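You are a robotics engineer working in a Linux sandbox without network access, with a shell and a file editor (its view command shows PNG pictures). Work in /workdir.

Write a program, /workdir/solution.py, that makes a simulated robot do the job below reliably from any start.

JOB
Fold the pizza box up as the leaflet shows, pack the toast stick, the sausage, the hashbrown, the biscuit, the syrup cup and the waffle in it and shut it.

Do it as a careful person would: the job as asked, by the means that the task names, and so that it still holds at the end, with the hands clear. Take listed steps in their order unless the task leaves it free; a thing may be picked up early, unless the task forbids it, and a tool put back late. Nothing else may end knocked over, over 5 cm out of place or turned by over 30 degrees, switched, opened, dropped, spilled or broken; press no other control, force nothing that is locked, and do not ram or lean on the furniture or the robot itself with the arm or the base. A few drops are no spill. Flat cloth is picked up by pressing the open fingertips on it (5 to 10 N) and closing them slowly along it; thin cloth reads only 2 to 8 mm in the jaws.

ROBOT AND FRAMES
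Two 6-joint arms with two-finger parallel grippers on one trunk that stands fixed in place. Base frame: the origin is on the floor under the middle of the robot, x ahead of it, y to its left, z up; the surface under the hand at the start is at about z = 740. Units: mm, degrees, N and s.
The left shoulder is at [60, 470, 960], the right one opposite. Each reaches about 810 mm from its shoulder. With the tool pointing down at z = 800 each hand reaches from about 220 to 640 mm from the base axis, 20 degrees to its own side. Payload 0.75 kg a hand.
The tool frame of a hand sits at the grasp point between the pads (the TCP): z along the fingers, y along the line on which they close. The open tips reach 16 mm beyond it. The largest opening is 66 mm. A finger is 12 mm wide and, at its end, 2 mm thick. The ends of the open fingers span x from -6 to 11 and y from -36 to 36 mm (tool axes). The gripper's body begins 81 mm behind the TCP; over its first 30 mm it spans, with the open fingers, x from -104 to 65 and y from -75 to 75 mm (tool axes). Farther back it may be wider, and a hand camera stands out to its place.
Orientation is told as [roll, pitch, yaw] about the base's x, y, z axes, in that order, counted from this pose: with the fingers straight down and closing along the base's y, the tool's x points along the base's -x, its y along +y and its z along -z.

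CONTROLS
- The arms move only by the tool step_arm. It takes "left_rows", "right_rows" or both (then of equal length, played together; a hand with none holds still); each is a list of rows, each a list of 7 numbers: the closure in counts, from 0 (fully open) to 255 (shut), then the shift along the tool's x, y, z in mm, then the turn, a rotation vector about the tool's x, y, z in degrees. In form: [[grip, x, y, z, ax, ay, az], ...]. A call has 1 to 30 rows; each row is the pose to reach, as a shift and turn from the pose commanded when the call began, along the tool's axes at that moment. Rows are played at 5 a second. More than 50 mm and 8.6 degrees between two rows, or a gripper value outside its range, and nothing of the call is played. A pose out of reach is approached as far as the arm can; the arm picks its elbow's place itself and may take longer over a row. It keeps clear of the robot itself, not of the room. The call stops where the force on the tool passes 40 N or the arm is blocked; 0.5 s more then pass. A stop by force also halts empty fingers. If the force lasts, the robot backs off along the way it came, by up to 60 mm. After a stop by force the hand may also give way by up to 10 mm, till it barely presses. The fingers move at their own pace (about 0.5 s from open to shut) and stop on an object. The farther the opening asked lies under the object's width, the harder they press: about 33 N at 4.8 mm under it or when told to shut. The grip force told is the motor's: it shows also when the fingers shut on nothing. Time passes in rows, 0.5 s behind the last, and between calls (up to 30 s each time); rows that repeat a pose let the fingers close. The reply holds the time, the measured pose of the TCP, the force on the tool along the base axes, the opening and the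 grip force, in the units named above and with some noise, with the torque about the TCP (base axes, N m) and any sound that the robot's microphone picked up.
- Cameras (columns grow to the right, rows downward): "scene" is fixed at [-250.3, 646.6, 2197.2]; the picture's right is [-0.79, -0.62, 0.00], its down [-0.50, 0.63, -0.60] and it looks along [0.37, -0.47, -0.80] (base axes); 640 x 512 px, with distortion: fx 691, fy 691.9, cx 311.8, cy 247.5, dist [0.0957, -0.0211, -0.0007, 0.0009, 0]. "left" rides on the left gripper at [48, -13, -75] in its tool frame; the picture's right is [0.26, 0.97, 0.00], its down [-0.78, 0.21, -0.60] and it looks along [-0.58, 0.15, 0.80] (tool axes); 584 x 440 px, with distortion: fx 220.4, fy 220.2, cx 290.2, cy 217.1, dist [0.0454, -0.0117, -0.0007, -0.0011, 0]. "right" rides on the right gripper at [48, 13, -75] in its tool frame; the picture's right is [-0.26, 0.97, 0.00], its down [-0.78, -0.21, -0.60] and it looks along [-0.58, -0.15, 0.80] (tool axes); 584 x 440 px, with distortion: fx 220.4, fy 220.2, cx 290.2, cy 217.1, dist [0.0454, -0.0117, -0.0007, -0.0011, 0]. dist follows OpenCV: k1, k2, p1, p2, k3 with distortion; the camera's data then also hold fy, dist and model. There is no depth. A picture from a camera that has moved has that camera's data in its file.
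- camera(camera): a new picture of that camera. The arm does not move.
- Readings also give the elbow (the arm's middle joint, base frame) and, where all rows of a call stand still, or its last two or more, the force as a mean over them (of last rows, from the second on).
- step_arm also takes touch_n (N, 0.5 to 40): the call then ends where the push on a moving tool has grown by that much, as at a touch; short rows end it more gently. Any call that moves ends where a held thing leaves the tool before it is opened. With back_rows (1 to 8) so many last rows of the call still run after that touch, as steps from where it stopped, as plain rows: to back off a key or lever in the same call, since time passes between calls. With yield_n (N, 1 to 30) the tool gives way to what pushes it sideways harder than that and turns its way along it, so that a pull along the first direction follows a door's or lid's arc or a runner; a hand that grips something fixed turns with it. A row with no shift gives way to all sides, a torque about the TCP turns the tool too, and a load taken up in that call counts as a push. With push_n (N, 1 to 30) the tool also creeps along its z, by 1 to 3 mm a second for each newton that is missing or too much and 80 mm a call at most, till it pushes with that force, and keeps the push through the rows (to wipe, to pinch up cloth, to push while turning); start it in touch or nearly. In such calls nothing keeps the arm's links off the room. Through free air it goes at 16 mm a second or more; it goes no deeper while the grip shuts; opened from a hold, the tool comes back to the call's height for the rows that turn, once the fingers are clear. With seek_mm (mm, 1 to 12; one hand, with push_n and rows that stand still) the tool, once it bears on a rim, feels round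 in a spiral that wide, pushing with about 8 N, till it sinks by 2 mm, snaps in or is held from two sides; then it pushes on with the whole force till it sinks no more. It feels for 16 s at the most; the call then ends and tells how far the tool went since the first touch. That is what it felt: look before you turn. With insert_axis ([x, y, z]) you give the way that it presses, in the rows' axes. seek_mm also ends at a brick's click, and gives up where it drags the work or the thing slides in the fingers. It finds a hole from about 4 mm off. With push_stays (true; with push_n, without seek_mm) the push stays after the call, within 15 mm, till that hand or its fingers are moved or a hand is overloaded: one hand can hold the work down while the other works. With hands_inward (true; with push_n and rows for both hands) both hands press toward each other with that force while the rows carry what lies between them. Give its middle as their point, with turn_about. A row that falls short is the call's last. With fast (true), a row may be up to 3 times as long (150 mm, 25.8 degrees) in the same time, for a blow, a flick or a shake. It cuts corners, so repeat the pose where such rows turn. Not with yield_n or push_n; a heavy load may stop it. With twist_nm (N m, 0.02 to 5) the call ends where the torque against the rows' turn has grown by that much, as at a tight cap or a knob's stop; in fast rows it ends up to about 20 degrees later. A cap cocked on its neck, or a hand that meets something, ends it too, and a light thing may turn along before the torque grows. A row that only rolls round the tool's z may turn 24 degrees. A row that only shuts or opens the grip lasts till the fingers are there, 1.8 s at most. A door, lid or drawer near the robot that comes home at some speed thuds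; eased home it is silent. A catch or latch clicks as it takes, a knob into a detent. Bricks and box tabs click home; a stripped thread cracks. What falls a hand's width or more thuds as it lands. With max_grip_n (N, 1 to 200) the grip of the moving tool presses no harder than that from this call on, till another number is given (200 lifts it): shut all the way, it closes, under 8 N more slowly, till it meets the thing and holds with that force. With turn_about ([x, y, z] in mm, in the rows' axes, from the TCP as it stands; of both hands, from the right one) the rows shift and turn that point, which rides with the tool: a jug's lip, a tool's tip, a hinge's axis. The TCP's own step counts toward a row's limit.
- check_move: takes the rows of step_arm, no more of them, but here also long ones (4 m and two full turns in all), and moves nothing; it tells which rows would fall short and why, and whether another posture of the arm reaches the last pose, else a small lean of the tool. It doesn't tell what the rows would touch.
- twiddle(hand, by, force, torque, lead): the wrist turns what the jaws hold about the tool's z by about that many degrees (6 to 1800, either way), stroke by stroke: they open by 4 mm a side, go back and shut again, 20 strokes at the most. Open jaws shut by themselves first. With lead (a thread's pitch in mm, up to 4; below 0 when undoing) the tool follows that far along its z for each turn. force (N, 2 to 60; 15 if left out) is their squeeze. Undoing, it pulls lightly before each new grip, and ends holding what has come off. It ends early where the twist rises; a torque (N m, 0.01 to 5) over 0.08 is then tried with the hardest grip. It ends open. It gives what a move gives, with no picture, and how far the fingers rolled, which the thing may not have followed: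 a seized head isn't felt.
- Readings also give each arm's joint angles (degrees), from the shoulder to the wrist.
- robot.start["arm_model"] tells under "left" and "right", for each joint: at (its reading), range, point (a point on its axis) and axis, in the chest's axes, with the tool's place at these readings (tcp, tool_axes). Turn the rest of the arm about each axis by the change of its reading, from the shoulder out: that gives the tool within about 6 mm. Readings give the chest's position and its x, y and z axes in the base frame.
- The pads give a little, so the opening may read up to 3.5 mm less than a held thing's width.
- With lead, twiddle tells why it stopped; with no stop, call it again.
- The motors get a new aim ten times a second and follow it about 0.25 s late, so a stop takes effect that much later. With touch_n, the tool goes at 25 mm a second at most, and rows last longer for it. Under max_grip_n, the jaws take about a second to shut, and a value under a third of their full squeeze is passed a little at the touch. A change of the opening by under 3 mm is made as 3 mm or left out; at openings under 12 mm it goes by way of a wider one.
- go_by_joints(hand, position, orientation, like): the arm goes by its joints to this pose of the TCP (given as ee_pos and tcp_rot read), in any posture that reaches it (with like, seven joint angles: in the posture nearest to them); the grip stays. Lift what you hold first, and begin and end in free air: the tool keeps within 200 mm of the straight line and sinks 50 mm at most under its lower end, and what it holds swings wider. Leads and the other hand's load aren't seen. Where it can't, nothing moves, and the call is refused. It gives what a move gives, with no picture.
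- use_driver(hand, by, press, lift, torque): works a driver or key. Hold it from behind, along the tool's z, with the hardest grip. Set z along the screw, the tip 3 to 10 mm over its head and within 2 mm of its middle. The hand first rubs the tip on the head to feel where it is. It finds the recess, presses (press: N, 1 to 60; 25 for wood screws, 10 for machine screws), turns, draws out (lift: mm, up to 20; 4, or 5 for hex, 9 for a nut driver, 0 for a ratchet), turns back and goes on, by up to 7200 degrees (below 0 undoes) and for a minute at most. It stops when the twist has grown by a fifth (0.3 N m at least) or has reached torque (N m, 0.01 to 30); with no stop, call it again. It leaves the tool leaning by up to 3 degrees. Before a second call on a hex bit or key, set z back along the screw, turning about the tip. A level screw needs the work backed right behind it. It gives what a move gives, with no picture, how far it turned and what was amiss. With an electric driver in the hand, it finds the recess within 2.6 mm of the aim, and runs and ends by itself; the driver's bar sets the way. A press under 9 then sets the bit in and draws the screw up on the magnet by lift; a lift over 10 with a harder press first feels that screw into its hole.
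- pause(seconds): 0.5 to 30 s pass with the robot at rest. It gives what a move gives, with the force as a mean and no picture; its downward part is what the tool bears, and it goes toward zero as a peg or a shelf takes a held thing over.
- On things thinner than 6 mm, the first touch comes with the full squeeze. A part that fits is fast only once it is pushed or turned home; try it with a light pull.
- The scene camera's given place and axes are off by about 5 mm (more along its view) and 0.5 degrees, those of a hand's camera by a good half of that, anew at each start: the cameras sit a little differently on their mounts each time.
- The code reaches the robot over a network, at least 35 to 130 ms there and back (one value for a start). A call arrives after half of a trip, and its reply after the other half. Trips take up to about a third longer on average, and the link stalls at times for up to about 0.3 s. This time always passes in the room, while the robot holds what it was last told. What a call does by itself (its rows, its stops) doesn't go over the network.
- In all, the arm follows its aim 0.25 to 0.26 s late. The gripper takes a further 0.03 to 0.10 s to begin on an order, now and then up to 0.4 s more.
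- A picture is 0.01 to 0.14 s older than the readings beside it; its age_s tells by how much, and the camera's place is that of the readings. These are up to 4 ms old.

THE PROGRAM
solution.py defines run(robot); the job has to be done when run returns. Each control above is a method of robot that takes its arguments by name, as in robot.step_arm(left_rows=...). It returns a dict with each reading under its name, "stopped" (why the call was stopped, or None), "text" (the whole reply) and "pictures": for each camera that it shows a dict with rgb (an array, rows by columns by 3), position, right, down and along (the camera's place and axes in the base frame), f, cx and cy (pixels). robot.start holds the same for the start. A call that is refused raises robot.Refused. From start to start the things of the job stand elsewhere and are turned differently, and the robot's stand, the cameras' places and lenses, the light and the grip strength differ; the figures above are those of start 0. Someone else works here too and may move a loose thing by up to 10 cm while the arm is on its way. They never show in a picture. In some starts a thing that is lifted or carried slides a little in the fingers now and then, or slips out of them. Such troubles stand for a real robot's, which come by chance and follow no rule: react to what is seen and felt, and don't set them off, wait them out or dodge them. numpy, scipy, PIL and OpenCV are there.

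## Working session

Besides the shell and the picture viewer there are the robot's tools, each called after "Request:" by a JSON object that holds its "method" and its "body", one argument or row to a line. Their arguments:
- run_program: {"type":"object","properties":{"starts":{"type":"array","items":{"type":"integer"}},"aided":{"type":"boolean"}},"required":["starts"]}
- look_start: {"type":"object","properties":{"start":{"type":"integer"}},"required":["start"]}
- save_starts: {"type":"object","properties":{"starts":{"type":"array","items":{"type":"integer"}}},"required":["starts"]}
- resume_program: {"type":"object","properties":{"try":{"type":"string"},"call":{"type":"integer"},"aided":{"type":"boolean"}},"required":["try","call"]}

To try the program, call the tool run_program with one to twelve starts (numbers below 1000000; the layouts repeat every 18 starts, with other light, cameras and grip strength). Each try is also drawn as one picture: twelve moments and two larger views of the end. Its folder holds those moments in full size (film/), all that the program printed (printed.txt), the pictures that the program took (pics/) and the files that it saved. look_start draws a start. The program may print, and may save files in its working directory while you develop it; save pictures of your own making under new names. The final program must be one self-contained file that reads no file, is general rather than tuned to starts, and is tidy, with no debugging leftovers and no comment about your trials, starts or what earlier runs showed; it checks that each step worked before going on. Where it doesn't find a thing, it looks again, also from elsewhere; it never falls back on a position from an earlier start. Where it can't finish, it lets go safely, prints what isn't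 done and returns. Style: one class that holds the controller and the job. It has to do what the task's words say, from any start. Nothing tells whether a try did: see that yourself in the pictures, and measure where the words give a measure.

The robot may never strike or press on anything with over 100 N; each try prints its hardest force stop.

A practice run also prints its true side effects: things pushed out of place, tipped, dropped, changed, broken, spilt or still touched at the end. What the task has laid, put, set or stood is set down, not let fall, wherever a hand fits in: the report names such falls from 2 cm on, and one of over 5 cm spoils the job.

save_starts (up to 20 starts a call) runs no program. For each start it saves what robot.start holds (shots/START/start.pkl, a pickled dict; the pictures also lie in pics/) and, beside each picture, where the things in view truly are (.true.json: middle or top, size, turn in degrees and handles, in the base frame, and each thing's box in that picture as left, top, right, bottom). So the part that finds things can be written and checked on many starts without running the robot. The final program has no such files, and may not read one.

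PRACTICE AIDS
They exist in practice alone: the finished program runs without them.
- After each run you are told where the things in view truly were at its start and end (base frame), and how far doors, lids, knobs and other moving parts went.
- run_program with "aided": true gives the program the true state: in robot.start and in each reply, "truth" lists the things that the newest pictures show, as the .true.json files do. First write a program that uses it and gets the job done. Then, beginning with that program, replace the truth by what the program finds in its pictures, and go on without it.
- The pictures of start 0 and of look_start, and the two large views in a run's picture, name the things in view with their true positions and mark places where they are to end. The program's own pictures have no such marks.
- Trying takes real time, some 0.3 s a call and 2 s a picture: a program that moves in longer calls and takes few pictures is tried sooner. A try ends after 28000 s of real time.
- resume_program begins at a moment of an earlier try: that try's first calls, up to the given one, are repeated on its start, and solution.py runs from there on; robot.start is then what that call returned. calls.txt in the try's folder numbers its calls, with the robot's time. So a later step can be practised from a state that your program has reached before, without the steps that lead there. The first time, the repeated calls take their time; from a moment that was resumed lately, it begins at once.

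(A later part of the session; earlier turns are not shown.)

```bash
cd /workdir; cat src/e_walls.py
```

```text
    # ------------------------------------------------------------------ the front wall

    def outside(self, sense, slant, y, z, lean, width):
        """The left hand's pose with its outer fingertip there, leaning out over the front wall and along it."""
        axes = turn(self.way(-lean, 0, 0)) @ turn(self.way(0, -slant, 0))
        across, along = axes @ self.way(0, 1, 0), axes @ -Z
        return (self.at(0, y, z) - across * width / 2,
                np.array([np.cross(across * sense, along), across * sense, along]).T, width)

    def holding_floor(self, height=0.0):
        """The right hand's pose with both fingertips on the back of the floor."""
        return self.at(0, -62, CARD + 1.5 + height), self.tool((0, 0.4, -1), (-1, 0, 0)), 56.0

    def front_cost(self, spot):
        """The cost of working on the front wall with the left hand, while the right one holds the floor."""
        wall = spot(0, 101.5)
        ahead, toward = spot(0, 102.5) - wall, SHOULDER["left"][:2] - wall
        reach = np.linalg.norm(toward, axis=1)
        bearing = np.degrees(np.arctan2(ahead[:, 0] * toward[:, 1] - ahead[:, 1] * toward[:, 0], (ahead * toward).sum(1)))
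        return (0.4 * excess(reach - 540) + 2 * excess(reach - 690) + 1.2 * excess(np.abs(bearing - 35) - 8)
                + 2 * excess(BEAM + 105 - np.minimum(wall[:, 0], spot(0, -100)[:, 0] + 10))
                + 3 * excess(15 - on_map(self.room, spot(0, 175))) + 3 * excess(25 - on_map(self.support, spot(0, 165))))

    def survey_left(self):
        """Learns how the left hand and its camera sit, from views of the box's front."""
        toward = (self.at(0, 100, 0) - SHOULDER["left"]) * [1, 1, 0]
        out, pictures = unit(toward), []
        for back, side, lean, yaw, height in ((150, 0, 10, 0, 170), (110, 50, 30, 60, 160), (110, -10, 30, -60, 160),
                                              (50, 20, 38, -90, 150), (50, 20, 38, 90, 150)):
            tip = SHOULDER["left"] + out * min(np.linalg.norm(toward) - back, 560 + 3.3 * lean) + np.cross(Z, out) * side
            tool = turn(np.cross(out, Z) * lean) @ turn(Z * (np.degrees(np.arctan2(out[1], out[0])) + yaw)) @ DOWN
            self.travel("left", vec(max(tip[0], BEAM + 130), tip[1], TABLE + height), tool, height=0)
            pictures.append(self.shoot("left"))
        self.calibrate(pictures)

    def fold_front(self):
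        """The left hand raises the front wall and rolls the inner wall over the ears, while the right one holds the floor."""
        raised = self.state[FOLD["front"]] > 25

        def arc(radius, angle):
            a = np.radians(angle)
            return 101.5 + radius * np.cos(a), 1.5 + radius * np.sin(a), np.interp(angle, [15, 85], [33 + 21 * raised, 54]), OPEN

        rise = [arc(*place) for place in ((49, 16), (47, 30), (45, 45), (43, 60), (41, 72), (39, 82), (37, 88))]
        over = [(35, 54, OPEN), (33, 52, 54), (32, 50, 45), (31, 48, 38), (30, 48, 32), (30, 48, 26), (30, 48, 21)]

        def cost(sense, slant):
            steps = [arc(60, 0)] + rise + [(103, *step) for step in over]
            return (self.strain("left", [self.outside(sense, slant, *step) for step in steps])
                    + abs(slant) / 2 + excess(BEAM + 105 + 1.7 * slant - self.at(0, 100, 0)[0]) / 2)

        sense, slant = min(product((1, -1), range(-16, 25, 4)), key=lambda way: cost(*way))
        self.log("front", sense, slant, cost(sense, slant))
        if cost(sense, slant) == np.inf:
            raise Failed("the left hand can't reach the front wall")
        outside = partial(self.outside, sense, slant)
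        self.travel("left", *outside(175, 80 + 25 * raised, 33, OPEN))
        with suppress(Failed):
            self.look("left")
        self.travel("right", *self.holding_floor(12))
        self.settle("right")
        self.press("right", self.holding_floor(), 18)
        held = self.pose("right")[0] - self.at(0, 0, 0)

        def fingertip():
            """The outer fingertip's y and z; the box is where the right hand holds it."""
            self.state[BOX][:2] = (self.pose("right")[0] - held)[:2]
            return self.local(self.fingertips("left", sense)[1])[1:]

        def go(step, inward=0.0, down=0.0, speed=4):
            fingertip()
            self.move("left", (*outside(*step), self.way(0, -inward, -down)), speed=speed)
            self.tell(f"go {np.round(step)} {fingertip()}", "left")

        self.move("left", outside(190, 60, *rise[0][2:]), outside(178, 12, *rise[0][2:]), speed=14)
        self.settle("left")
        if not raised:
            self.slip_under(outside, fingertip)
        self.assume("front", 50, 12)
        for step in rise:
            go(step)
            self.strive("left")
        self.effort["left"][:] = 0
        for y in (101, 98, 95, 92):
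            go((y, *rise[-1][1:]), 5)
            if vec(*self.reading["left_contact_force"]) @ self.way(0, 1, 0) > 8:
                break
        wall = fingertip()[0]
        self.assume("top", 25, 9)
        self.squeeze, down = 12.0, 0.0
        for step in over:
            go((wall, *step), 5, down, speed=2)
            down = np.clip(down + fingertip()[1] - step[0] + 1, 0, 10)
            if self.opening("left") > step[2] + 5:
                break
        if self.opening("left") > 42:
            raise Failed("the inner wall doesn't roll over")
        self.latch_front(outside, sense)

    def slip_under(self, outside, fingertip):
        """Brings the outer fingertip under the front wall. A wall that lies flat is first lifted by its edge."""
        def arc(radius, angle):
            return outside(101.5 + radius * np.cos(np.radians(angle)), 1.5 + radius * np.sin(np.radians(angle)), 33, OPEN)

        self.press("left", outside(171, 1.2, 33, OPEN), 7)
        low = fingertip()[1] + 0.5
        for _ in range(4):
            self.move("left", outside(169, low + 0.5, 33, OPEN), speed=4)
            for y in np.arange(165, 149, -3.0):
                self.move("left", (*outside(y, low, 33, OPEN), -Z), speed=3)
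                self.tell(f"feel {y} {fingertip()}", "left")
                if fingertip()[0] > y + 3.5:
                    break
            else:
                return
            for angles in ((0, 2, 4, 7), (10, 14, 18), (23, 28, 33), (38, 43, 48)):
                radius = np.linalg.norm(fingertip() - [101.5, 1.5])
                self.move("left", *[(*arc(radius, a), turn(self.way(a, 0, 0)) @ self.way(0, -7, 2)) for a in angles], speed=5)
                self.tell(f"lift {fingertip()}", "left")
            self.move("left", arc(64, 35), arc(68, 20), arc(69, 6), speed=6)
        raise Failed("the front wall doesn't come up")

    def latch_front(self, outside, sense):
        """The right hand pushes the inner wall's foot to the slots; the left one presses it down till its tabs click.

        The left jaws keep their width: a squeeze would tip the box over.
        """
        pushing = partial(self.pushing, -X, 0, lean=42, width=44.0)
        clamp = (*self.pose("left"), self.opening("left") - 1.5)
        y, z = self.local(self.fingertips("left", sense)[1])[1:]

        def push(foot, outward, down):
            self.play({"right": self.track("right", [(*pushing(*foot), self.way(0, outward, -outward / 3))], 4, least=3),
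                       "left": self.track("left", [(*clamp, self.way(0, -2 - 0.7 * outward, -down))], 4, least=3)})
            self.tell(f"push {foot} {outward}"); self.tell(f"press {down} {self.local(self.fingertips('left', sense)[1])[1:]}", "left")

        self.squeeze, self.clicks = 200.0, 0
        self.move("left", (*clamp, self.way(0, -3, -10)))
        self.mark("clamped")
        self.move("right", self.holding_floor(4), speed=3)
        self.move("right", self.holding_floor(55), pushing(54, 56), speed=14)
        self.settle("right")
        for foot, outward in (((58, 39), 0), ((66, 30), 1), ((75, 23), 5), ((83, 19), 7)):
            push(foot, outward, 12)
        for outward in (8, 11, 14):
            for down in range(12, 46, 3):
                push((91, 17), outward, down)
                if np.linalg.norm(self.reading["left_contact_force"]) > 32:
                    break
            self.call("pause", seconds=4)
            push((91, 17), outward, 8)
            if self.clicks:
                break
        push((76, 22), 0, 4)
        self.move("right", pushing(26, 62), speed=14)
        self.move("left", outside(y + 2, z + 1, 48, clamp[2] + 9), outside(y + 5, z + 1, 48, clamp[2] + 20), speed=1.5)
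        self.tell("loose", "left")
        self.move("left", outside(135, 75, 45, 55), speed=12)
        if not self.clicks:
            raise Failed("the front wall's tabs aren't in their slots")

    # ------------------------------------------------------------------ the lid

    def lid_pose(self, back, lid):
        """The lid's rotation and shift with the back wall and the lid folded that far."""
        state = self.state.copy()
        state[LID] = back, lid
        return panel_poses(state)["lid"]

    def back_cost(self, spot):
        """The cost of holding the tray with the left hand while the right one works on the lid."""
        reach = np.linalg.norm(spot(0, 20) - SHOULDER["left"][:2], axis=1)
        return (0.3 * excess(reach - 580) + 2 * excess(reach - 690) + 2 * excess(BEAM + 110 - spot(0, 20)[:, 0])
                + 3 * excess(90 - on_map(self.support, spot(0, 0)))
                + self.upright_cost(spot(88, -80), 0) + self.upright_cost(spot(-88, -80), 90)
                + np.minimum(*(self.upright_cost(spot(s * 92, 65), 90) + self.upright_cost(spot(s * 92, -330), 80)
                               for s in (1, -1))))

    def pin_tray(self):
        """The left hand presses both fingertips on the floor or, where it can't reach that, on the front wall's top."""
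        def pose(sense, place, lean, yaw, height=0.0):
            return (self.at(*place) + Z * height,
                    turn(Z * yaw) @ turn(self.way(-lean, 0, 0)) @ self.tool(-Z, X * sense), OPEN)

        def cost(way):
            strain = self.strain("left", [pose(*way, 70), pose(*way)])
            if strain == np.inf:
                return strain
            middles, radii = arm_balls("left", inverse("left", *pose(*way)[:2]), OPEN)
            gap = min(clearance(middles[6:], radii[6:], walls), (middles[:, 2] - radii)[12:].min() - TABLE - 22)
            return strain + 3 * excess(9 - gap) + abs(way[3]) / 10 + way[1][1] / 5 + 1.6 * way[1][2]

        walls = self.solids(["front", "inner", *SIDES])
        way = min([*product((1, -1), product((-20, 0, 20), (22, 34, 46), [CARD + 2]), (22, 30, 38), range(-30, 31, 10)),
                   *product((1, -1), [(0, 98, 58)], (25, 35, 45), (-5, 0, 5))], key=cost)
        self.log("pin tray", way)
        self.travel("left", *pose(*way, 12))
        self.settle("left")
        self.press("left", pose(*way), 20 if way[1][2] < 10 else 12)
        return partial(pose, *way)

    def tuck_ear(self, side):
        """Squeezes a back ear toward its side wall, so that it no longer sticks out over the back wall."""
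        s = SIDES[side]

        def pose(sense, angle, radius, height=0.0):
            cos, sin = np.cos(np.radians(angle)), np.sin(np.radians(angle))
            behind = self.at(s * (96.5 - radius * sin + 3 * cos), -98 - radius * cos - 3 * sin, 12 + height)
            outside = self.at(s * np.interp(angle, [80, 160], [120, 108]), -57, 12 + height)
            return self.spanning(behind + unit(outside - behind) * min(np.linalg.norm(outside - behind), OPEN),
                                 behind, -Z, sense)

        sweep = ((45, 24), (80, 27), (110, 31), (135, 35), (163, 38))
        pose = partial(pose, min((1, -1), key=lambda sense: self.strain("right", [pose(sense, *step) for step in sweep])))
        self.travel("right", *pose(*sweep[0], 55))
        self.settle("right")
        self.move("right", pose(*sweep[0]), speed=9)
        self.peek("behind ear")
        self.squeeze = 15.0
        self.move("right", *[pose(*step) for step in sweep[1:]], speed=5)
        self.peek("tucked")
        self.call("pause", seconds=HOLD)
        self.move("right", *[pose(*step) for step in sweep[-2:0:-1]], speed=8)
        self.move("right", pose(*sweep[1], 60), speed=20)
        self.peek("ear free")
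        self.state[FOLD[side + " back ear"]] = 92

    def raise_back(self):
        """Takes a wing between the fingers and bends first the back wall and then the lid, so that the lid stays up."""
        def pose(s, sense, back, lid, width=0.0, height=0.0):
            rotation, shift = self.lid_pose(back, lid)
            return (rotation @ vec(s * 90.5, -262, 22 + height) + shift,
                    rotation @ turn(X * 45) @ turn(Y * -3 * s) @ turn(Z * 90 * sense) @ DOWN, width)

        start = self.state[LID]
        up = list(np.linspace(start + [8, 3], (86, 3), 9))
        over = list(np.linspace(up[-1], (34, 58), 6)[1:])
        way = min(product((1, -1), (1, -1)), key=lambda way: self.strain(
            "right", [pose(*way, *angles) for angles in [start] + up + over]))
        self.log("wing", way, self.strain("right", [pose(*way, *angles) for angles in [start] + up + over]))
        pose = partial(pose, *way)
        self.travel("right", *pose(*start, 40, 45))
        self.settle("right")
        self.move("right", pose(*start, 40), speed=12)
        self.squeeze = 14.0
        self.grip("right", 0, rows=5)
        self.peek("wing held")
        if not 0.8 < self.opening() < 5:
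            raise Failed("the wing isn't between the fingers")
        self.expect_lid(35, 30)
        for swing in (up, over):
            for angles in swing:
                self.move("right", pose(*angles), speed=8)
                self.strive("right")
            self.call("pause", seconds=HOLD)
        self.move("right", pose(40, 40), pose(42, 26), speed=8)
        self.peek("lowered")
        self.grip("right", 30, rows=2)
        self.peek("let go")
        tip, tool, _ = pose(42, 26)
        self.move("right", (tip - tool[:, 2] * 70, tool), speed=15)
        self.peek("lid free")

    def lid_angle(self):
        """How far the lid has turned from the table; it is shut at 180."""
        return self.state[FOLD["back"]] + self.state[FOLD["lid"]]

    def expect_lid(self, back, lid):
        self.state[LID] = back, lid
        self.forget(LID, [5, 15])
        self.forget(BOX, [6, 6, 2])

    def pushing(self, closing, yaw, y, z, lean, width=0.0):
        """A hand's pose with its tip there, leaning back from it and then turned by a yaw."""
        return self.at(0, y, z), turn(Z * yaw) @ turn(self.way(lean, 0, 0)) @ self.tool(-Z, closing), width

    def push_lid(self, speed, **poses):
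        """Takes the lid one step on. It gives way easily, unless it is caught on something."""
        tracks = {hand: self.track(hand, [pose], speed) for hand, pose in poses.items()}
        rows = max(map(len, tracks.values()))
        self.play({hand: self.track(hand, [pose], speed, least=rows) for hand, pose in poses.items()})
        miss = np.linalg.norm(self.pose("right")[0] - poses["right"][0])
        self.peek(f"push {self.local(poses['right'][0])[1:]} miss {miss:.1f}", "left")
        if miss > 5 and np.linalg.norm(self.reading["right_contact_force"]) > 12:
            raise Failed("the lid is caught")

    def shut_lid(self):
        """The right hand pushes the lid over and down, while the left one tucks the flap in behind the front wall.

        The push begins at the lid's crease and sets the back wall upright first: else the wings catch on the back ears.
        """
        rotation, shift = self.lid_pose(*self.state[LID])
        _, rear, top = self.local(rotation @ vec(0, -346, 0) + shift)
        arc = [(-101.5 - 66 * np.cos(np.radians(a)), 1.5 + 66 * np.sin(np.radians(a)), np.interp(a, [45, 92], [60, 42]))
               for a in np.linspace(np.clip(self.state[FOLD["back"]] + 10, 33, 70), 93, 6)]
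        approach = [(min(rear, arc[0][0]) - 40, 80, arc[0][2]), (arc[0][0] - 22, arc[0][1] + 2, arc[0][2])]
        over = arc + [(-84, 77, 35), (-57, 88, 25)]
        down = [(-20, 93, 20), (-8, 84, 20), (1, 76, 20), (6, 69, 20), (8, 55, 20)]
        tuck = [(135, 140), (112, 135), (79, 108), (82, 86), (85, 68), (88, 66)]
        ways = [(closing, yaw) for closing in (Y, -Y) for yaw in range(-45, 16, 15)]
        pushing = partial(self.pushing, *min(ways, key=lambda way: abs(way[1]) / 2 + self.strain(
            "right", [self.pushing(*way, *step) for step in approach + over + down], alone=True)))
        closing, yaw, lean = min(product((Y, -Y), range(-45, 46, 15), (-48, -40)), key=lambda way: abs(way[1]) / 3 + way[2] + self.strain(
            "left", [self.pushing(*way[:2], *place, way[2]) for place in tuck + [(105, 32)]], alone=True))
        guiding = partial(self.pushing, closing, yaw, lean=lean)
        self.log("shut", pushing.args, closing, yaw, lean, self.lid_angle(), self.strain("right", [pushing(*step) for step in approach + over + down], alone=True), self.strain("left", [guiding(*place) for place in tuck + [(105, 32)]], alone=True))
        self.squeeze = 10.0
        self.travel("left", *guiding(*tuck[0]))
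        self.move("left", guiding(130, 60), guiding(116, 32), speed=14)
        self.settle("left")
        self.move("left", guiding(106, 32), speed=4)
        self.travel("right", *pushing(*approach[0]), height=TABLE + min(top, 200) + 40)
        self.move("right", pushing(*approach[1]), speed=10)
        self.settle("right", tries=2)
        self.peek("behind", "left")
        self.expect_lid(80, 60)
        for step in over:
            self.push_lid(6, right=pushing(*step))
        self.move("left", guiding(135, 45), guiding(*tuck[0]), guiding(*tuck[1]), speed=14)
        self.push_lid(4, right=pushing(*down[0]))
        for hand in HANDS:
            self.settle(hand, tries=2)
        self.snap("left", "before")
        self.move("left", guiding(*tuck[2]), speed=4)
        self.settle("left", tries=2)
        self.snap("left", "tucked"); self.tell("tucked", "left")
        for step, place in zip(down[1:], tuck[3:]):
            self.push_lid(3, right=pushing(*step), left=guiding(*place))
            self.tell("guide", "left")
        self.snap("left", "in")
        self.move("left", guiding(110, 76), guiding(140, 110), speed=8)
        self.peek("left off", "left")
        self.press("right", pushing(*down[-1]), 6)
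        self.peek("pressed", "left")
        self.call("pause", seconds=HOLD)
        self.move("right", pushing(8, 70, 20), speed=3)
        self.peek("eased", "left")
        self.move("right", pushing(-20, 160, 20), speed=15)
        self.peek("released", "left")
        self.expect_lid(88, 91)
```

```bash
cd /workdir; cat src/d_fold.py; cat src/x_job.py
```

```text
    # ------------------------------------------------------------------ folding

    def opening(self, hand="right"):
        return self.reading[hand + "_width"]

    def fingertips(self, hand, sense):
        """Where the pinning fingertip and the working one are."""
        tip, tool = self.pose(hand)
        half = tool[:, 1] * sense * self.opening(hand) / 2
        return tip - half, tip + half

    @staticmethod
    def spanning(pinning, working, down, sense):
        """The pose and opening with the fingertips at two points and the fingers about along `down`."""
        across = unit(working - pinning)
        along = unit(down - across * (down @ across))
        return ((pinning + working) / 2, np.array([np.cross(across * sense, along), across * sense, along]).T,
                np.linalg.norm(working - pinning))

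    def crease(self, name, along):
        """A crease that lies on the table, with the hand's easiest way of standing astride it."""
        parent, (x, y), axis, _ = PANELS[name]
        y -= 3.4 * (name == "inner")
        origin, out = self.at(*vec(x, y, 0) + np.abs(axis) * along), self.way(*np.cross(Z, axis))
        tilts = (0, 10, -10, 18, -18) if self.angle(name) > FLAT else (0,)
        walled = name in ("inner", "flap")  # the gripper's body leans over the side walls or the wings
        aside = np.cross(Z, out) * 19 * walled
        options = [Crease(origin + aside * sense, out, sense, tilt, lean)
                   for sense in (1, -1) for tilt in tilts for lean in ((34, 24) if walled else (STEEPEST, 36, 24))]
        return min(options, key=lambda crease: abs(crease.tilt) / 3 - 4 * crease.lean + self.strain(
            "right", [self.astride(crease, 5, CARD, lean, 50) for lean in np.linspace(-5, crease.lean, 7)]))

    @staticmethod
    def astride(crease, inset, height, lean, width):
        """The pose with one fingertip that far inside a crease and that high, the other outside it."""
        lean = turn(np.cross(crease.out, Z) * lean)
        across, along = lean @ crease.out, lean @ turn(crease.out * crease.tilt) @ -Z
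        side = np.cross(across * crease.sense, along)
        lift = TIP_THICKNESS * max(across[2], 0) + TIP_WIDTH / 2 * abs(side[2])
        return (crease.origin - crease.out * inset + Z * (height + lift) + across * width / 2,
                np.array([side, across * crease.sense, along]).T, width)

    def inset(self, crease):
        """How far inside the crease the pinning fingertip is."""
        return (crease.origin - self.fingertips("right", crease.sense)[0]) @ crease.out

    def pin(self, crease, inset):
        """Feels for the table with one fingertip and pins the card with the other; returns the lean at
        which the first just clears the table."""
        low = OPEN * np.sin(np.radians(5))
        self.press("right", self.astride(crease, inset, low, -5, OPEN), 12)
        table = self.fingertips("right", crease.sense)[1][2]
        self.bear("right", [self.astride(crease, inset, CARD, lean, OPEN) for lean in (-2.6, 0)], -Z * PIN)
        card = self.fingertips("right", crease.sense)[0][2]
        self.tell(f"table {table - TABLE:.2f} card {card - table:.2f}")
        return np.degrees((table + 0.6 - card) / (OPEN - 4))

    def pinned(self, crease, inset, steps, push=PIN, pull=0.0, tighter=0.0, speed=7.0):
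        """With one fingertip pressed on the card, goes through these leans and openings. A pull inward
        takes the squeeze off that fingertip, so that it doesn't slide."""
        self.bear("right", [(*self.astride(crease, inset, CARD, lean, width)[:2], width - tighter)
                            for lean, width in steps], -Z * push - crease.out * pull, speed)

    def follow(self, crease, inset):
        """The crease where it lies now that the card has gone along with the pinning fingertip."""
        shift = (self.fingertips("right", crease.sense)[0] + crease.out * inset - crease.origin) * [1, 1, 0]
        self.state[BOX][:2] += (crease.out * (shift @ crease.out))[:2]
        self.force["right"][:2] = self.load["right"][:2]
        return crease._replace(origin=crease.origin + shift)

    def pinch(self, crease, inset, lean, span, length, push):
        """Shuts the jaws from that span on; tells whether they stop at the panel's edge. A steep
        panel doesn't stop them: it rises along the outer finger."""
        while span > inset + 0.35 * length:
            self.pinned(crease, inset, [(lean, span - 5 * (lean > 20))] * 2, push, pull=2, tighter=10, speed=60)
            self.tell(f"pinch {span:.1f} inset {self.inset(crease):.1f}")
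            if self.opening() > span - 8:
                return True
            span = self.opening() - 1
        return False

    def roll(self, crease, inset, leans, length, push):
        """The outer fingertip, which holds the panel's edge, lifts it as the hand rolls over the pinning one."""
        held = self.opening()
        angle = np.arccos(min((held - inset) / length, 1))
        ahead = angle + np.arcsin(inset / length * np.sin(np.radians(leans)))
        spans = held + length * (np.cos(ahead) - np.cos(angle)) - inset * (1 - np.cos(np.radians(leans)))
        steps = list(zip(leans, spans))
        for part, force in ((steps[:-9], push), (steps[-9:-5], PIN + 3), (steps[-5:], PIN + 1)):
            self.pinned(crease, inset, part, min(push, force), pull=2, tighter=10, speed=60)
        self.peek(f"rolled {leans[-1]:.0f} {spans[-1]:.1f} inset {self.inset(crease):.1f}")

    def raise_panel(self, name, crease, length):
        """Takes a low panel's edge with one fingertip and rolls it up; one that gets steep is shut farther."""
        angle = self.angle(name)
        inset, level = min(OPEN - 4 - length * np.cos(np.radians(angle)), 16), -1.5
        self.move("right", self.astride(crease, inset, 12, level if angle > FLAT else -5, OPEN), speed=15)
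        self.settle("right")
        if angle > FLAT:
            self.press("right", self.astride(crease, inset, CARD, level, OPEN), PIN)
            self.squeeze, push = 8.5, PIN + 2
        else:
            level = self.pin(crease, inset) - 0.4  # the fingertip holds best at the very foot of the edge
            self.squeeze, push = 13.0, PIN + 9
            self.pinned(crease, inset, [(level, OPEN)] * 2, push)
        inset = self.inset(crease)
        self.disturb(name, min(angle + 24, 60))
        lean, steep = level, True
        if self.pinch(crease, inset, level, inset + length * np.cos(np.radians(angle)), length, push):
            lean = crease.lean
            start = [level + 1, level + 3] if angle > FLAT else np.linspace(level + 0.3, 1, 5)
            self.roll(crease, inset, np.r_[start, np.linspace(3.5, lean, 12)], length, push)
            steep = angle > 15 and not self.pinch(crease, inset, lean, self.opening() - 1, length, PIN)
        if steep and angle > 15:
            self.squeeze = 12.0
            self.pinned(crease, inset, [(max(lean, 20), inset + 6), (crease.lean, 0.67 * inset + 2)], 12,
                        tighter=6, speed=4)
            self.peek("leant")
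            self.pinned(crease, inset, [(crease.lean * 0.65, inset + 12), (0, inset + 32)], 8, speed=7)
        else:
            self.pinned(crease, inset, [(max(lean - 5, level), (self.opening() + OPEN) / 2),
                                        (max(lean - 12, level), OPEN), (level, OPEN)], 11, speed=60)
        return self.follow(crease, inset)

    @staticmethod
    def reaching(inset, angle):
        """The lean and opening that put the outer fingertip on a panel that stands at that angle."""
        a, radius = np.radians(angle), 0.7 * inset
        out = inset + TIP_THICKNESS + radius * np.cos(a) + CARD / 2 * np.sin(a)
        up = radius * np.sin(a) - CARD / 2 * (1 + np.cos(a))
        return np.degrees(np.arctan2(up, out)), np.hypot(out, up) - TIP_THICKNESS

    def flatten(self, name, crease, length, last):
        """Pins the card as far inside a raised panel as the jaws span, and holds the panel bent over to an angle."""
        inset = min(length + 4, OPEN - length * np.cos(np.radians(self.angle(name))) - 6)
        self.move("right", self.astride(crease, inset, 60, -1, OPEN), self.astride(crease, inset, 8, -1, OPEN), speed=15)
        self.settle("right")
        self.press("right", self.astride(crease, inset, CARD, -1, OPEN), PIN)
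        inset = self.inset(crease)
        self.disturb(name, lasting(last, HOLD))
        sweep = [self.reaching(inset, angle) for angle in np.linspace(85, last, 7)]
        self.squeeze = 15.0
        self.pinned(crease, inset, sweep, PIN + 3, speed=6)
        self.peek(f"swept {last:.0f} inset {inset:.1f} {self.inset(crease):.1f}")
        self.call("pause", seconds=HOLD)
        self.pinned(crease, inset, sweep[-2::-1] + [(0, OPEN)], 8, speed=6)
        return self.follow(crease, inset)

    def stand_up(self, name, along):
        """Raises a flat panel and bends it over so far that it springs back to about upright."""
        length, wanted, least, last = STANDING[name.split()[-1]]
        bent = False
        for count in range(9):
            inset = 18 + 1.3 * excess(self.state[FOLD[name]] - 38)  # so that the camera sees the panel's inner face
            hover = self.astride(self.crease(name, along), inset, 62, 0, OPEN)
            self.travel("right", *hover, height=TABLE + (62 if count else 110))
            try:
                self.look()
            except Failed:
                self.relocate()
                self.travel("right", *hover)
            angle, crease = self.angle(name), self.crease(name, along)
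            self.log("crease", name, along, crease.sense, crease.tilt, crease.lean, round(angle))
            if angle >= least:
                return
            if angle < 45:
                crease = self.raise_panel(name, crease, length)
            else:
                last = min(last + bent * min((wanted - angle) / 0.65, 12), 175)
                crease, bent = self.flatten(name, crease, length, last), True
            inset, width = self.inset(crease), self.width["right"]
            self.move("right", self.astride(crease, inset, 8, 0, width),
                      self.astride(crease, inset + (OPEN - width) / 2, 14, 0, OPEN), speed=15)
        raise Failed(f"the {name} panel doesn't stand")

    def retreat(self, hand):
        """Stops pressing, lets go, turns the hand upright over its lower fingertip and lifts it clear."""
        self.squeeze = 200.0
        tip, tool = self.pose(hand)
        self.aim[hand], self.effort[hand], self.width[hand] = self.joints(hand), np.zeros(6), self.opening(hand)
        half = tool[:, 1] * np.copysign(0.5, tool[2, 1])
        lower, wide = tip - half * self.opening(hand) + Z * 4, np.clip(self.opening(hand) + 15, 30, OPEN)
        upright = turn(unit(np.cross(tool[:, 2], -Z)) * max(np.degrees(np.arccos(-tool[2, 2])) - 8, 0))
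        if not self.reaches(hand, tip + Z * 95, upright @ tool, 2):
            upright = np.eye(3)
        self.move(hand, (tip + Z, tool), (tip + Z * 2.5, tool), (tip + Z * 4, tool), (lower + half * wide, tool, wide),
                  speed=4)
        tip = lower + upright @ half * wide
        self.move(hand, (tip, upright @ tool), (tip + Z * excess(TABLE + 95 - tip[2]), upright @ tool), speed=20)

    def withdraw(self, hand):
        """Lets go and draws the hand back along its fingers."""
        tip, tool = self.pose(hand)
        self.aim[hand], self.effort[hand] = self.joints(hand), np.zeros(6)
        width = min(self.opening(hand) + 25 * (self.opening(hand) > 0.8), OPEN)
        self.move(hand, (tip, tool, width))
        with suppress(Failed):
            self.move(hand, (tip - tool[:, 2] * 65, tool), speed=12)

    def let_go(self):
        """Frees both hands from whatever they hold or touch."""
        for hand in HANDS:
            tip = self.pose(hand)[0]
            self.trim[hand] = np.zeros(6)
            if tip[2] < TABLE + 65 and self.opening(hand) > 0.8:
                self.retreat(hand)
            elif np.linalg.norm(tip - PARKED[hand]) > 30:
                self.withdraw(hand)

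    def attempt(self, step, *arguments, tries=6):
        """Does a step; where it goes wrong, lets go, finds the box anew and tries again."""
        for count in range(tries):
            try:
                if count:
                    self.relocate()
                return step(*arguments)
            except Failed as trouble:
                self.log("RETRY", step.__name__, trouble)
                self.let_go()
                if count == tries - 1:
                    raise

    def fold_all(self, fold, cost, ways):
        """Folds some panels, the easiest first; a way is a panel's name and where to work on it."""
        tried = dict.fromkeys(ways, 0)

        def fold_easiest():
            left = list(tried)
            way = left[self.make_room(*[lambda spot, way=way: cost(*way, spot) + 8 * tried[way] for way in left])]
            tried[way] += 1
            fold(*way)
            return way[0]

        while tried:
            done = self.attempt(fold_easiest)
            tried = {way: count for way, count in tried.items() if way[0] != done}
            self.mark(done.replace(" ", "_"))

    def ear_cost(self, name, corner, spot):
        pin = spot(corner[0] * 76, corner[1] * 60)
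        return self.upright_cost(pin, 140) + 5 * excess(40 - on_map(self.support, pin))

    def fold_ear(self, name, corner):
        """One fingertip pins the floor near the corner while the hand turns and shuts the ear against it.

        The other fingertip leads its finger: a push at the ear's top would lean the wall in and run the ear aground.
        """
        s, e = corner

        def pose(sense, heading, width, height=0.0):
            cos, sin = np.cos(np.radians(heading)), np.sin(np.radians(heading))
            pinning = self.at(s * 76, e * 66, CARD + height)
            lead = np.interp(heading, [-20, 25], [0.24, 0]) * self.way(-s * cos, -e * sin, 0)
            return self.spanning(pinning, pinning + unit(self.way(-s * sin, e * cos, 0.07)) * width, lead - Z, sense)

        sweep = ((-58, OPEN), (-27, 60), (-8, 53), (14, 35), (33, 18), (52, CARD + 2))
        pose = partial(pose, min((1, -1), key=lambda sense: self.strain("right", [pose(sense, *step) for step in sweep])))
        self.travel("right", *pose(*sweep[0], 62))
        self.settle("right", tries=2)
        self.move("right", pose(*sweep[0], 8), speed=14)
        self.press("right", pose(*sweep[0]), PIN + 3)
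        self.disturb(name, 74 + 8 * (e > 0))
        self.state[FOLD[PANELS[name][0]]], yaw = 77, self.state[BOX][2]
        self.squared.discard(PANELS[name][0])
        self.squeeze = 20.0
        self.bear("right", [pose(*step) for step in sweep[1:]], -Z * (PIN + 3))
        self.peek("ear over")
        if e > 0:
            self.call("pause", seconds=HOLD)
        self.bear("right", [pose(45, 30), pose(40, OPEN)], -Z * 12, speed=9)
        self.peek("ear free")
        self.move("right", pose(40, OPEN, 10), pose(40, OPEN, 70), speed=25)
        self.relocate()
        if self.state[FOLD[name]] < 50 or abs(self.state[BOX][2] - yaw) > 8:
            raise Failed(f"the {name} isn't folded in")
        self.assume(name, 74 + 8 * (e > 0), 4)

    # ------------------------------------------------------------------ the job

    def get_ready(self):
        """Clears the view, finds the blank and maps the table."""
        first = dict(self.reading["pictures"]["scene"], name="scene")
        for hand in HANDS:
            self.anchor(hand)
        self.play({hand: self.track(hand, [(PARKED[hand], DOWN)], 45) for hand in HANDS})
        picture = self.shoot("scene")
        self.find_blank(picture)
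        self.learn_colours([picture])
        self.observe(picture)
        self.map_table([picture, dict(first, rgb=tinted(first["rgb"], self.gains["scene"]))])

    def survey_right(self):
        """Learns how the right hand and its camera sit, from views of the blank."""
        pictures = []
        for (x, y, z), along, yaw in (((-20, -300, 130), (0, 0, -1), 10), ((-20, -200, 130), (0, -0.3, -1), 80),
                                      ((-50, -60, 130), (0.3, 0, -1), 0), ((0, -60, 130), (0, 0.3, -1), -70),
                                      ((-90, -120, 70), (0, 0, -1), 90)):
            tip = self.at(x, y, z)
            self.travel("right", tip + X * excess(BEAM + 110 - tip[0]), self.tool(along, turn(Z * yaw) @ Y), height=0)
            pictures.append(self.shoot("right"))
        self.calibrate(pictures)

    def fold_sides(self):
        self.fold_all(self.stand_up, self.crease_cost, [(side, along) for side in SIDES for along in (-60, 0, 65)])

    def fold_ears(self):
        self.relocate()
        self.fold_all(self.fold_ear, self.ear_cost, [
            (f"{side} {end} ear", (s, e)) for side, s in SIDES.items() for end, e in (("front", 1), ("back", -1))])

    def fold_front_wall(self):
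        self.fold_all(self.stand_up, self.crease_cost, [("inner", 0)])
        self.attempt(self.close_front, tries=5)
        self.attempt(self.relocate, tries=2)

    def close_front(self):
        for side, s in SIDES.items():
            if side not in self.squared:
                self.make_room(lambda spot: self.upright_cost(spot(s * 99, -30), 90))
            if side not in self.squared:
                self.shift(side, self.state[BOX].copy())
                self.relocate()
        self.make_room(self.front_cost)
        self.park("right")
        if "left" not in self.wood:
            self.survey_left()
        self.mark("ready")
        self.fold_front()
        for name, angle in TRAY.items():
            self.assume(name, angle, FIXED)

    def fold_wings(self):
        self.fold_all(self.stand_up, self.crease_cost,
                      [(side + " wing", along) for side in SIDES for along in (-225, -265, -305)])
        self.fold_all(self.stand_up, self.crease_cost, [("flap", 0)])

    def fold_back(self):
        self.make_room(self.back_cost)
        self.travel("right", self.at(0, -200, 150 + 130 * (self.lid_angle() > 15)), self.tool(-Z, Y))
        pinning = self.pin_tray()
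        if self.lid_angle() < 15:
            for side in SIDES:
                self.tuck_ear(side)
        self.raise_back()
        self.move("left", pinning(8), speed=4)
        self.move("left", pinning(75), speed=20)
        self.relocate()
        if self.lid_angle() < 35:
            raise Failed("the lid doesn't stay up")

    def shut(self):
        self.park("right")
        self.shut_lid()
        self.relocate()
        if self.lid_angle() < 172:
            raise Failed("the lid doesn't stay shut")

    def run(self):
        """Does the steps in turn; where one can't be done, says what is left."""
        steps = [("finding the blank", self.get_ready),
                 ("looking at the blank", partial(self.attempt, self.survey_right, tries=2)),
                 ("folding the side walls", self.fold_sides),
                 ("folding the ears", self.fold_ears),
                 ("folding the front wall", self.fold_front_wall),
                 ("folding the wings and the flap", self.fold_wings),
                 ("raising the back wall and the lid", partial(self.attempt, self.fold_back, tries=3)),
                 ("packing the foods", self.pack),
                 ("shutting the lid", partial(self.attempt, self.shut, tries=3))]
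        for count, (_, step) in enumerate(steps):
            if count < getattr(self, "stage", 0): continue  # dev
            try:
                step()
                self.stage = count + 1; self.mark(f"stage{count + 1}")
            except (Failed, self.robot.Refused) as trouble:
                with suppress(Failed, self.robot.Refused):
                    self.let_go()
                print(f"Stopped because {trouble}. Not done: " + ", ".join(name for name, _ in steps[count:]) + ".")
                return
        print("The box is folded, packed and shut.")
```

```bash
cd /workdir; cat src/c_wplace.py; cat lg3.sh; cat mk.sh; sed -n 1,159p src/z_dev.py
```

```text
    # ------------------------------------------------------------------ finding the box and moving it

    def look(self, camera="right", least=16):
        self.observe(self.shoot(camera), least)

    def angle(self, name):
        """A fold's angle; 0 while it is in doubt."""
        return self.state[FOLD[name]] * (self.covariance[FOLD[name], FOLD[name]] < 7 ** 2)

    def disturb(self, name, angle):
        """Notes that a panel is being worked on, and should end at about that angle."""
        self.state[FOLD[name]] = angle
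        self.forget(FOLD[name], 15)
        self.forget(BOX, [8, 8, 3])
        for other in CREASES:
            self.forget(FOLD[other], 3 * (self.state[FOLD[other]] > 20) * (name in family(other)))

    def park(self, hand):
        if np.linalg.norm(self.pose(hand)[0] - PARKED[hand]) > 30:
            self.travel(hand, PARKED[hand], DOWN, OPEN)

    def view(self, point, heading):
        """Brings the right hand near a point of the box's frame, with its camera turned about that way."""
        tip = self.at(*point)
        radial = (tip - SHOULDER["right"]) * [1, 1, 0]
        tip += X * excess(BEAM + 115 - tip[0]) - unit(radial) * excess(np.linalg.norm(radial) - 520)
        tools = (turn(Z * (self.state[BOX][2] + heading + extra)) @ DOWN for extra in (0, 20, -20, 40, -40))
        tool = next((tool for tool in tools if self.reaches("right", tip, tool, 6)), DOWN)
        self.travel("right", tip, tool, OPEN)

    def relocate(self):
        """Finds the box anew. The right hand's camera has the first look while the lid lies flat."""
        flat = self.state[FOLD["back"]] < 15
        self.park("left")
        self.forget(BOX, [40, 40, 12])
        for camera in ("right", "scene")[::1 if flat else -1]:
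            if camera == "scene":
                self.park("right")
            else:
                self.view((10, -80, 210 if flat else 260), 0)
            with suppress(Failed):
                return self.look(camera, least=55)
        raise Failed("the box can't be found")

    def best_place(self, costs, bother):
        """Among poses of the box, the one at which one of these ways of doing a step costs least.

        A cost is a function of `spot`, which tells where a point of the box lies in each pose; moving the box
        at all costs `bother`.
        Returns the pose, the side wall by which to move the box there, and the best way's index.
        """
        walls = [side for side in SIDES if self.angle(side) > 66]
        steps = np.arange(-20, 21) * 12.0
        moves = np.stack(np.meshgrid(steps, steps, np.arange(-10, 11) * 6.0 if walls else [0.0]), -1).reshape(-1, 3)
        moving = moves.any(1)

        def spot(x, y, share=1.0):
            poses = self.state[BOX] + moves * share
            cos, sin = np.cos(np.radians(poses[:, 2])), np.sin(np.radians(poses[:, 2]))
            return poses[:, :2] + np.stack([cos * x - sin * y, sin * x + cos * y], -1)

        edges = self.local(self.edge_points(self.state, EDGE_PLACE))
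        front, standing = max(edges[:, 1].max(), 104) + 2, edges[edges[:, 2] > 15][::6, :2]
        rim = np.concatenate([np.linspace(a, b, 8) for s in (1, -1) for a, b in (
            ((0, front), (s * 95, front)), ((s * 95, front), (s * 150, min(front - 45, 150))),
            ((s * 150, min(front - 45, 150)), (s * 150, -100)), ((s * 150, -100), (s * 136, -325)),
            ((s * 136, -325), (s * 40, -395)))])
        room, *midway = (np.min([on_map(self.room, spot(*point, share)) for point in rim], 0)
                         for share in (1, 0.35, 0.7))
        tightest = np.min([room, *midway], 0)
        total = (3 * moving * excess(18 - room) + 30 * excess(min(room[~moving][0] - 3, 8) - tightest)
                 + 3 * excess(60 - np.minimum(*(on_map(self.support, spot(0, y)) for y in (0, -160))))
                 + excess(110 - np.min([spot(*point)[:, 0] for point in rim[::4]], 0))
                 + 3 * excess(BEAM - 15 - np.min([spot(*point)[:, 0] for point in [(0, 0), *standing]], 0))
                 + 1.5 * excess(np.abs(wrap(self.state[BOX][2] + moves[:, 2] + 8)) - 52)
                 + bother * moving + 0.04 * np.linalg.norm(moves * [1, 1, 3], axis=1))
        handles = np.array([self.upright_cost(spot(SIDES[side] * 99, -30), 90) + self.upright_cost(
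            spot(SIDES[side] * 99, -30, 0), 90) for side in walls] or [0 * total])
        ways = np.array([cost(spot) for cost in costs])
        total += handles.min(0) * moving + ways.min(0)
        best = total.argmin()
        self.log("place", moves[best], round(total[best]), round(ways[:, best].min()), "now", round(total[~moving][0]), "room", round(room[best]))
        return self.state[BOX] + moves[best], walls and walls[handles[:, best].argmin()], ways[:, best].argmin()

    @staticmethod
    def upright_cost(places, span):
        """The cost of working at these places with the right hand upright, when it is that wide."""
        reach = np.linalg.norm(places - SHOULDER["right"][:2], axis=-1)
        return 2 * (excess(BEAM + span - places[:, 0]) + excess(reach - 555) + excess(250 - reach))

    def crease_cost(self, name, along, spot):
        """The cost of raising a panel there. The arm is stiffest across its own plane, and a push
        within that plane changes the force on the pin."""
        _, point, axis, _ = PANELS[name]
        origin, axis, out = point + np.abs(axis[:2]) * along, axis[:2], np.cross(Z, axis)[:2]
        radial = spot(*origin) - SHOULDER["right"][:2]
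        reach = np.linalg.norm(radial, axis=1)
        cosine = np.clip((radial * (spot(*origin + out) - spot(*origin))).sum(1) / reach, -1, 1)
        angle = np.degrees(np.arccos(cosine))
        margin = np.minimum(
            np.interp(angle, [0, 15, 30, 45, 105, 120, 135, 180], [450, 490, 525, 535, 500, 450, 410, 395]) - reach,
            reach - np.interp(angle, [0, 30, 60, 120, 180], [320, 260, 220, 230, 300]))
        nearest = np.min([spot(*origin + out * a + axis * b)[:, 0] for a, b in (
            (105, 30), (105, -30), (25, 110), (25, -110), (-150, 60), (-150, -60))], 0)
        return (22000 * np.abs(cosine) / reach + 2 * excess(20 - margin) + 2 * excess(BEAM + 5 - nearest)
                + 3 * excess(20 - on_map(self.support, spot(*origin + out * 60))))

    def make_room(self, *costs):
        """Slides the box to where one of these ways of doing a step is easiest; tells which."""
        for count in range(4):
            goal, wall, way = self.best_place(costs, 16 + 14 * count)
            if count == 3 or np.array_equal(goal, self.state[BOX]):
                return way
            if wall:
                self.shift(wall, goal)
            else:
                self.drag(goal)
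            self.relocate()

    def drag(self, goal):
        """Presses both fingertips on the middle of the flat blank and slides it to a place."""
        way = vec(*(goal - self.state[BOX])[:2], 0)
        start, tool = self.at(0, -85, CARD), self.tool(-Z, Y)
        self.travel("right", start + Z * 10, tool, OPEN)
        self.press("right", (start, tool, OPEN), 7)
        before = self.pose("right")[0]
        self.bear("right", [(start + way * 1.15, tool, OPEN)], unit(way) * 2.5 - Z * 7, speed=8, rows=7)
        self.state[BOX][:2] += 0.87 * (self.pose("right")[0] - before)[:2]
        self.move("right", (self.pose("right")[0] + Z * 10, tool), speed=5)

    def shift(self, side, goal):
        """Takes a side wall between the fingers and slides the box to a pose."""
        start = self.state[BOX].copy()

        def pose(place, height, sense, width):
            axes = turn(Z * place[2])
            return (vec(*place[:2], TABLE + height) + axes @ vec(SIDES[side] * 99, -30, 0),
                    axes @ turn(Z * 90 * sense) @ DOWN, width)

        sense = min((1, -1), key=lambda sense: self.strain("right", [pose(p, 28, sense, 0) for p in (start, goal)]))
        self.travel("right", *pose(start, 28, sense, 50))
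        self.squeeze = 200.0
        self.grip("right", 0, rows=2)
        if not 0.8 < self.opening() < 5:
            self.disturb(side, 60)
            raise Failed("the side wall isn't between the fingers")
        before = self.pose("right")
        count = 1 + int(abs(goal[2] - start[2]) / 4)
        self.move("right", *[pose(start + (goal - start) * k / count, 29, sense, 0) for k in range(1, count + 1)],
                  speed=16)
        after = self.pose("right")
        yaw = turn_of(after[1] @ before[1].T)[2]
        self.state[BOX] = [*(after[0] + turn(Z * yaw) @ (self.at(0, 0, 0) - before[0]))[:2], start[2] + yaw]
        self.grip("right", 50, rows=2)
        self.squared.add(side)
        if self.angle(side) < 86:
            self.assume(side, 86, 2)
#!/bin/bash
# lg3.sh run from to [grep]
./lg2.sh $1 $2 $3 'NBE|FBE|FW|NW|flap|back|lid|NFE|FFE|near|far' 400 | grep -vE 'feel|lift|NOTE.*held' | grep -E "${4:-.}" | sed -E 's/ err//; s/ gf / g/; s/ w / w/; s/front=/f/; s/top=/t/; s/inner=/i/; s/\.0\b//g; s/\. / /g; s/\.\]/]/g' | cut -c1-135
#!/bin/bash
# usage: mk.sh experiment.py [resume mark files...]
cd /workdir
e=$1; shift
R="["; for m in "$@"; do R="$R'/workdir/$m',"; done; R="$R]"
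{ cat src/[a-x]_*.py; echo; echo "RESUME = $R"; cat src/z_dev.py; echo; cat exp/common.py; echo; cat exp/$e; } > solution.py
python3 -m py_compile solution.py
for m in "$@"; do python3 -c "
import pickle;print('$m: resume at call',pickle.load(open('$m','rb'))['calls'])"; done
date

import pickle, traceback, time
PEEK = True
np.set_printoptions(suppress=True, precision=1, linewidth=220)
NAMES = {"pizza box front wall": "front", "pizza box wall top": "top", "pizza box inner wall": "inner",
         "pizza box back wall": "back", "pizza box lid": "lid", "pizza box lid flap": "flap"}
for a_, b_ in (("left", "far"), ("right", "near")):
    NAMES.update({f"pizza box {a_} side": b_, f"pizza box {a_} front ear": b_ + " front ear",
                  f"pizza box {a_} back ear": b_ + " back ear", f"pizza box {a_} lid wing": b_ + " wing"})
SHORT = {n: "".join(w[0] for w in n.split()).upper() if " " in n else n for n in CREASES}


def overlay(job, picture, path):
    im = picture["rgb"].copy()
    k = 2
    im = cv2.resize(im, None, fx=k, fy=k, interpolation=cv2.INTER_CUBIC)
    eye, axes = job.camera_pose(picture)
    pts = job.edge_points(job.state, EDGE_PLACE + Z * 1.5)
    ah = (pts - eye) @ axes
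    ok = (np.hypot(ah[:, 0], ah[:, 1]) < 1.9 * ah[:, 2]) & ~job.hidden(eye, pts, job.state)
    for u in job.project(picture, pts)[ok]:
        if np.abs(u).max() < 2000:
            cv2.circle(im, tuple(np.round((u + .5) * k - .5).astype(int)), 1, (255, 0, 0), -1)
    cv2.imwrite(path, im[..., ::-1])


class Dev(PizzaBoxJob):
    def __init__(self, robot, resume=None):
        super().__init__(robot)
        self.calls, self.truth, self.shots = 0, {}, 0
        if resume:
            marks = [pickle.load(open(path, "rb")) for path in resume]
            self.__dict__.update(min(marks, key=lambda m: abs(m["reading"]["time_s"] - robot.start.get("time_s", 0))
                                     + np.abs(vec(*m["reading"]["right_ee_pos"]) - robot.start.get("right_ee_pos", 0)).sum()))
            self.reading = robot.start if "left_ee_pos" in robot.start else self.reading
        self.robot = robot
        self.take_truth(robot.start)
        self.logfile = open("log.txt", "w", buffering=1)

    def take_truth(self, reply):
        for t in reply.get("truth", []):
            self.truth[t["name"]] = dict(t, call=self.calls)

    def log(self, *a):
        print(f"[{self.calls} {self.reading['time_s']:.0f}s]", *a, file=self.logfile)

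    def call(self, control, **arguments):
        reply = super().call(control, **arguments)
        self.calls += 1
        self.take_truth(reply)
        if control == "step_arm":
            self.datafile = getattr(self, "datafile", None) or open("data.pkl", "wb")
            pickle.dump(({k: v for k, v in reply.items() if k.startswith(("left", "right", "time"))}, arguments, dict(self.command),
                         dict(self.aim), dict(self.force), dict(self.trend), self.state[:12].copy()), self.datafile); self.datafile.flush()
        extra = [l for l in reply["text"].split("\n") if not l.startswith(("left", "right", "chest", "time", "taken", "stops so far"))]
        if extra:
            self.log("NOTE", extra)
        return reply

    def shoot(self, name):
        picture = super().shoot(name)
        self.shots += 1
        self.last_picture = picture
        pickle.dump((picture, self.state.copy(), self.covariance.copy(), self.camera_shift, dict(self.truth), self.calls),
                    open(f"shot{self.calls:04d}.pkl", "wb"))
        return picture

    def mark(self, name):
        d = {k: v for k, v in self.__dict__.items() if k not in ("robot", "logfile", "datafile", "send", "hook", "last_picture", "outside_")}
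        pickle.dump(d, open(f"mark_{name}.pkl", "wb"))
        self.log("MARK", name, "call", self.calls)

    def hook(self, *a):
        pass

    def angles(self):
        return {NAMES[n]: t["now"] for n, t in self.truth.items() if n in NAMES and t["call"] == self.calls}

    def true_box(self):
        t = self.truth["pizza box"]
        return vec(*t["centre"][:2], wrap(t["yaw"] - 180))

    def tell(self, label, hand="right"):
        p, r = self.pose(hand)
        t = self.truth.get("pizza box")
        self.log(label, "tip", self.local(p), "err", self.local(p) - self.local(forward(hand, self.aim[hand])[0]),
                 "w", self.reading[hand + "_width"], "gf", self.reading[hand + "_gripper_force"],
                 "F", vec(*self.reading[hand + "_contact_force"]) @ turn(Z * self.state[BOX][2]),
                 "box", t and (*map(int, t["centre"]), int(wrap(t["yaw"] - 180)), t["tilt"]),
                 " ".join(f"{SHORT[n]}={a:.0f}" for n, a in self.angles().items() if abs(a) > 0.7))

    def peek(self, label, camera="right"):
        if PEEK and not self.angles():
            self.snap(camera, label.replace(" ", "_"))
        self.tell(label)

    def sync(self, camera="scene"):
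        """dev: take box pose and folds from the truth"""
        if camera: self.shoot(camera)
        a = self.angles()
        for n, v in a.items():
            self.state[FOLD[n]] = v
        s = self.state.copy(); s[BOX] = self.true_box()
        self.state[BOX] = s[BOX] + vec(0, -3, -0.6)
        self.log("sync", self.state[BOX], {SHORT[n]: round(v) for n, v in a.items() if abs(v) > 1})

    def observe(self, picture, *a, **k):
        if getattr(self, "cheat", False):
            for n, t in self.truth.items():
                if n in NAMES:
                    i = FOLD[NAMES[n]]
                    self.state[i] = t["now"]; self.covariance[i, :] = self.covariance[:, i] = 0; self.covariance[i, i] = 0.5
        return super().observe(picture, *a, **k)

    def seen(self, picture, fit):
        keep, self.state = self.state, fit.state
        overlay(self, picture, f"ov_{self.calls:04d}_look.png")
        sd = np.sqrt(np.diag(fit.covariance))
        self.log("look", picture["name"], f"{fit.right}/{fit.wrong}", "d", self.state[BOX] - self.true_box() if self.truth else self.state[BOX],
                 " ".join(f"{SHORT[n]}={self.state[FOLD[n]]:.0f}~{sd[FOLD[n]]:.0f}/{self.angles().get(n, np.nan):.0f}" for n in CREASES
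                          if sd[FOLD[n]] > 5 or np.sqrt(self.covariance[FOLD[n], FOLD[n]]) > 5 or abs(self.angles().get(n, self.state[FOLD[n]]) - self.state[FOLD[n]]) > 3))
        self.state = keep

    def spotted(self, name, picture, score, pose):
        t = self.truth.get(name)
        self.log("spot", name, picture["name"], f"{score:.2f}", "at", self.local(pose[:3]), int(wrap(pose[3] - self.state[BOX][2], 180)),
                 *(("err", pose[:2] - t["centre"][:2], round(pose[2] - t["foot_top_z"][0], 1), int(wrap(pose[3] - t["yaw"], symmetry(name))), "tilt", t["tilt"], "" if t["call"] == self.calls else "old") if t else ()))

    def snap(self, camera, name=None):
        picture = self.shoot(camera)
        keep = self.state.copy()
        for n, a in self.angles().items():
            self.state[FOLD[n]] = a
        overlay(self, picture, f"ov_{self.calls:04d}_{name or camera}.png")
        self.state = keep
        return picture


def run(robot):
    job = Dev(robot, RESUME)
    try:
        experiment(job)
    except Exception:
        job.log(traceback.format_exc())
        print(traceback.format_exc()[-120:])
    job.mark("end")


def slow(j, every=1):
    """dev: log every few rows"""
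    def send(batch, send=j.send):
        n = send(batch[:every])
        h = next(iter(batch[0]))
        p, r = j.pose(h); w = j.reading[h + "_width"]; t = j.truth["pizza box"]
        j.log("   row", j.local(p - r[:, 1] * w / 2), j.local(p + r[:, 1] * w / 2), "w", w, "cmd %.1f" % batch[n - 1][h][2], "gf", j.reading[h + "_gripper_force"],
              "F", vec(*j.reading[h + "_contact_force"]) @ turn(Z * j.state[BOX][2]), t["centre"], t["tilt"],
              " ".join(f"{SHORT[n]}={a:.0f}" for n, a in j.angles().items() if abs(a) > 0.7))
        return n
    j.send = send
```

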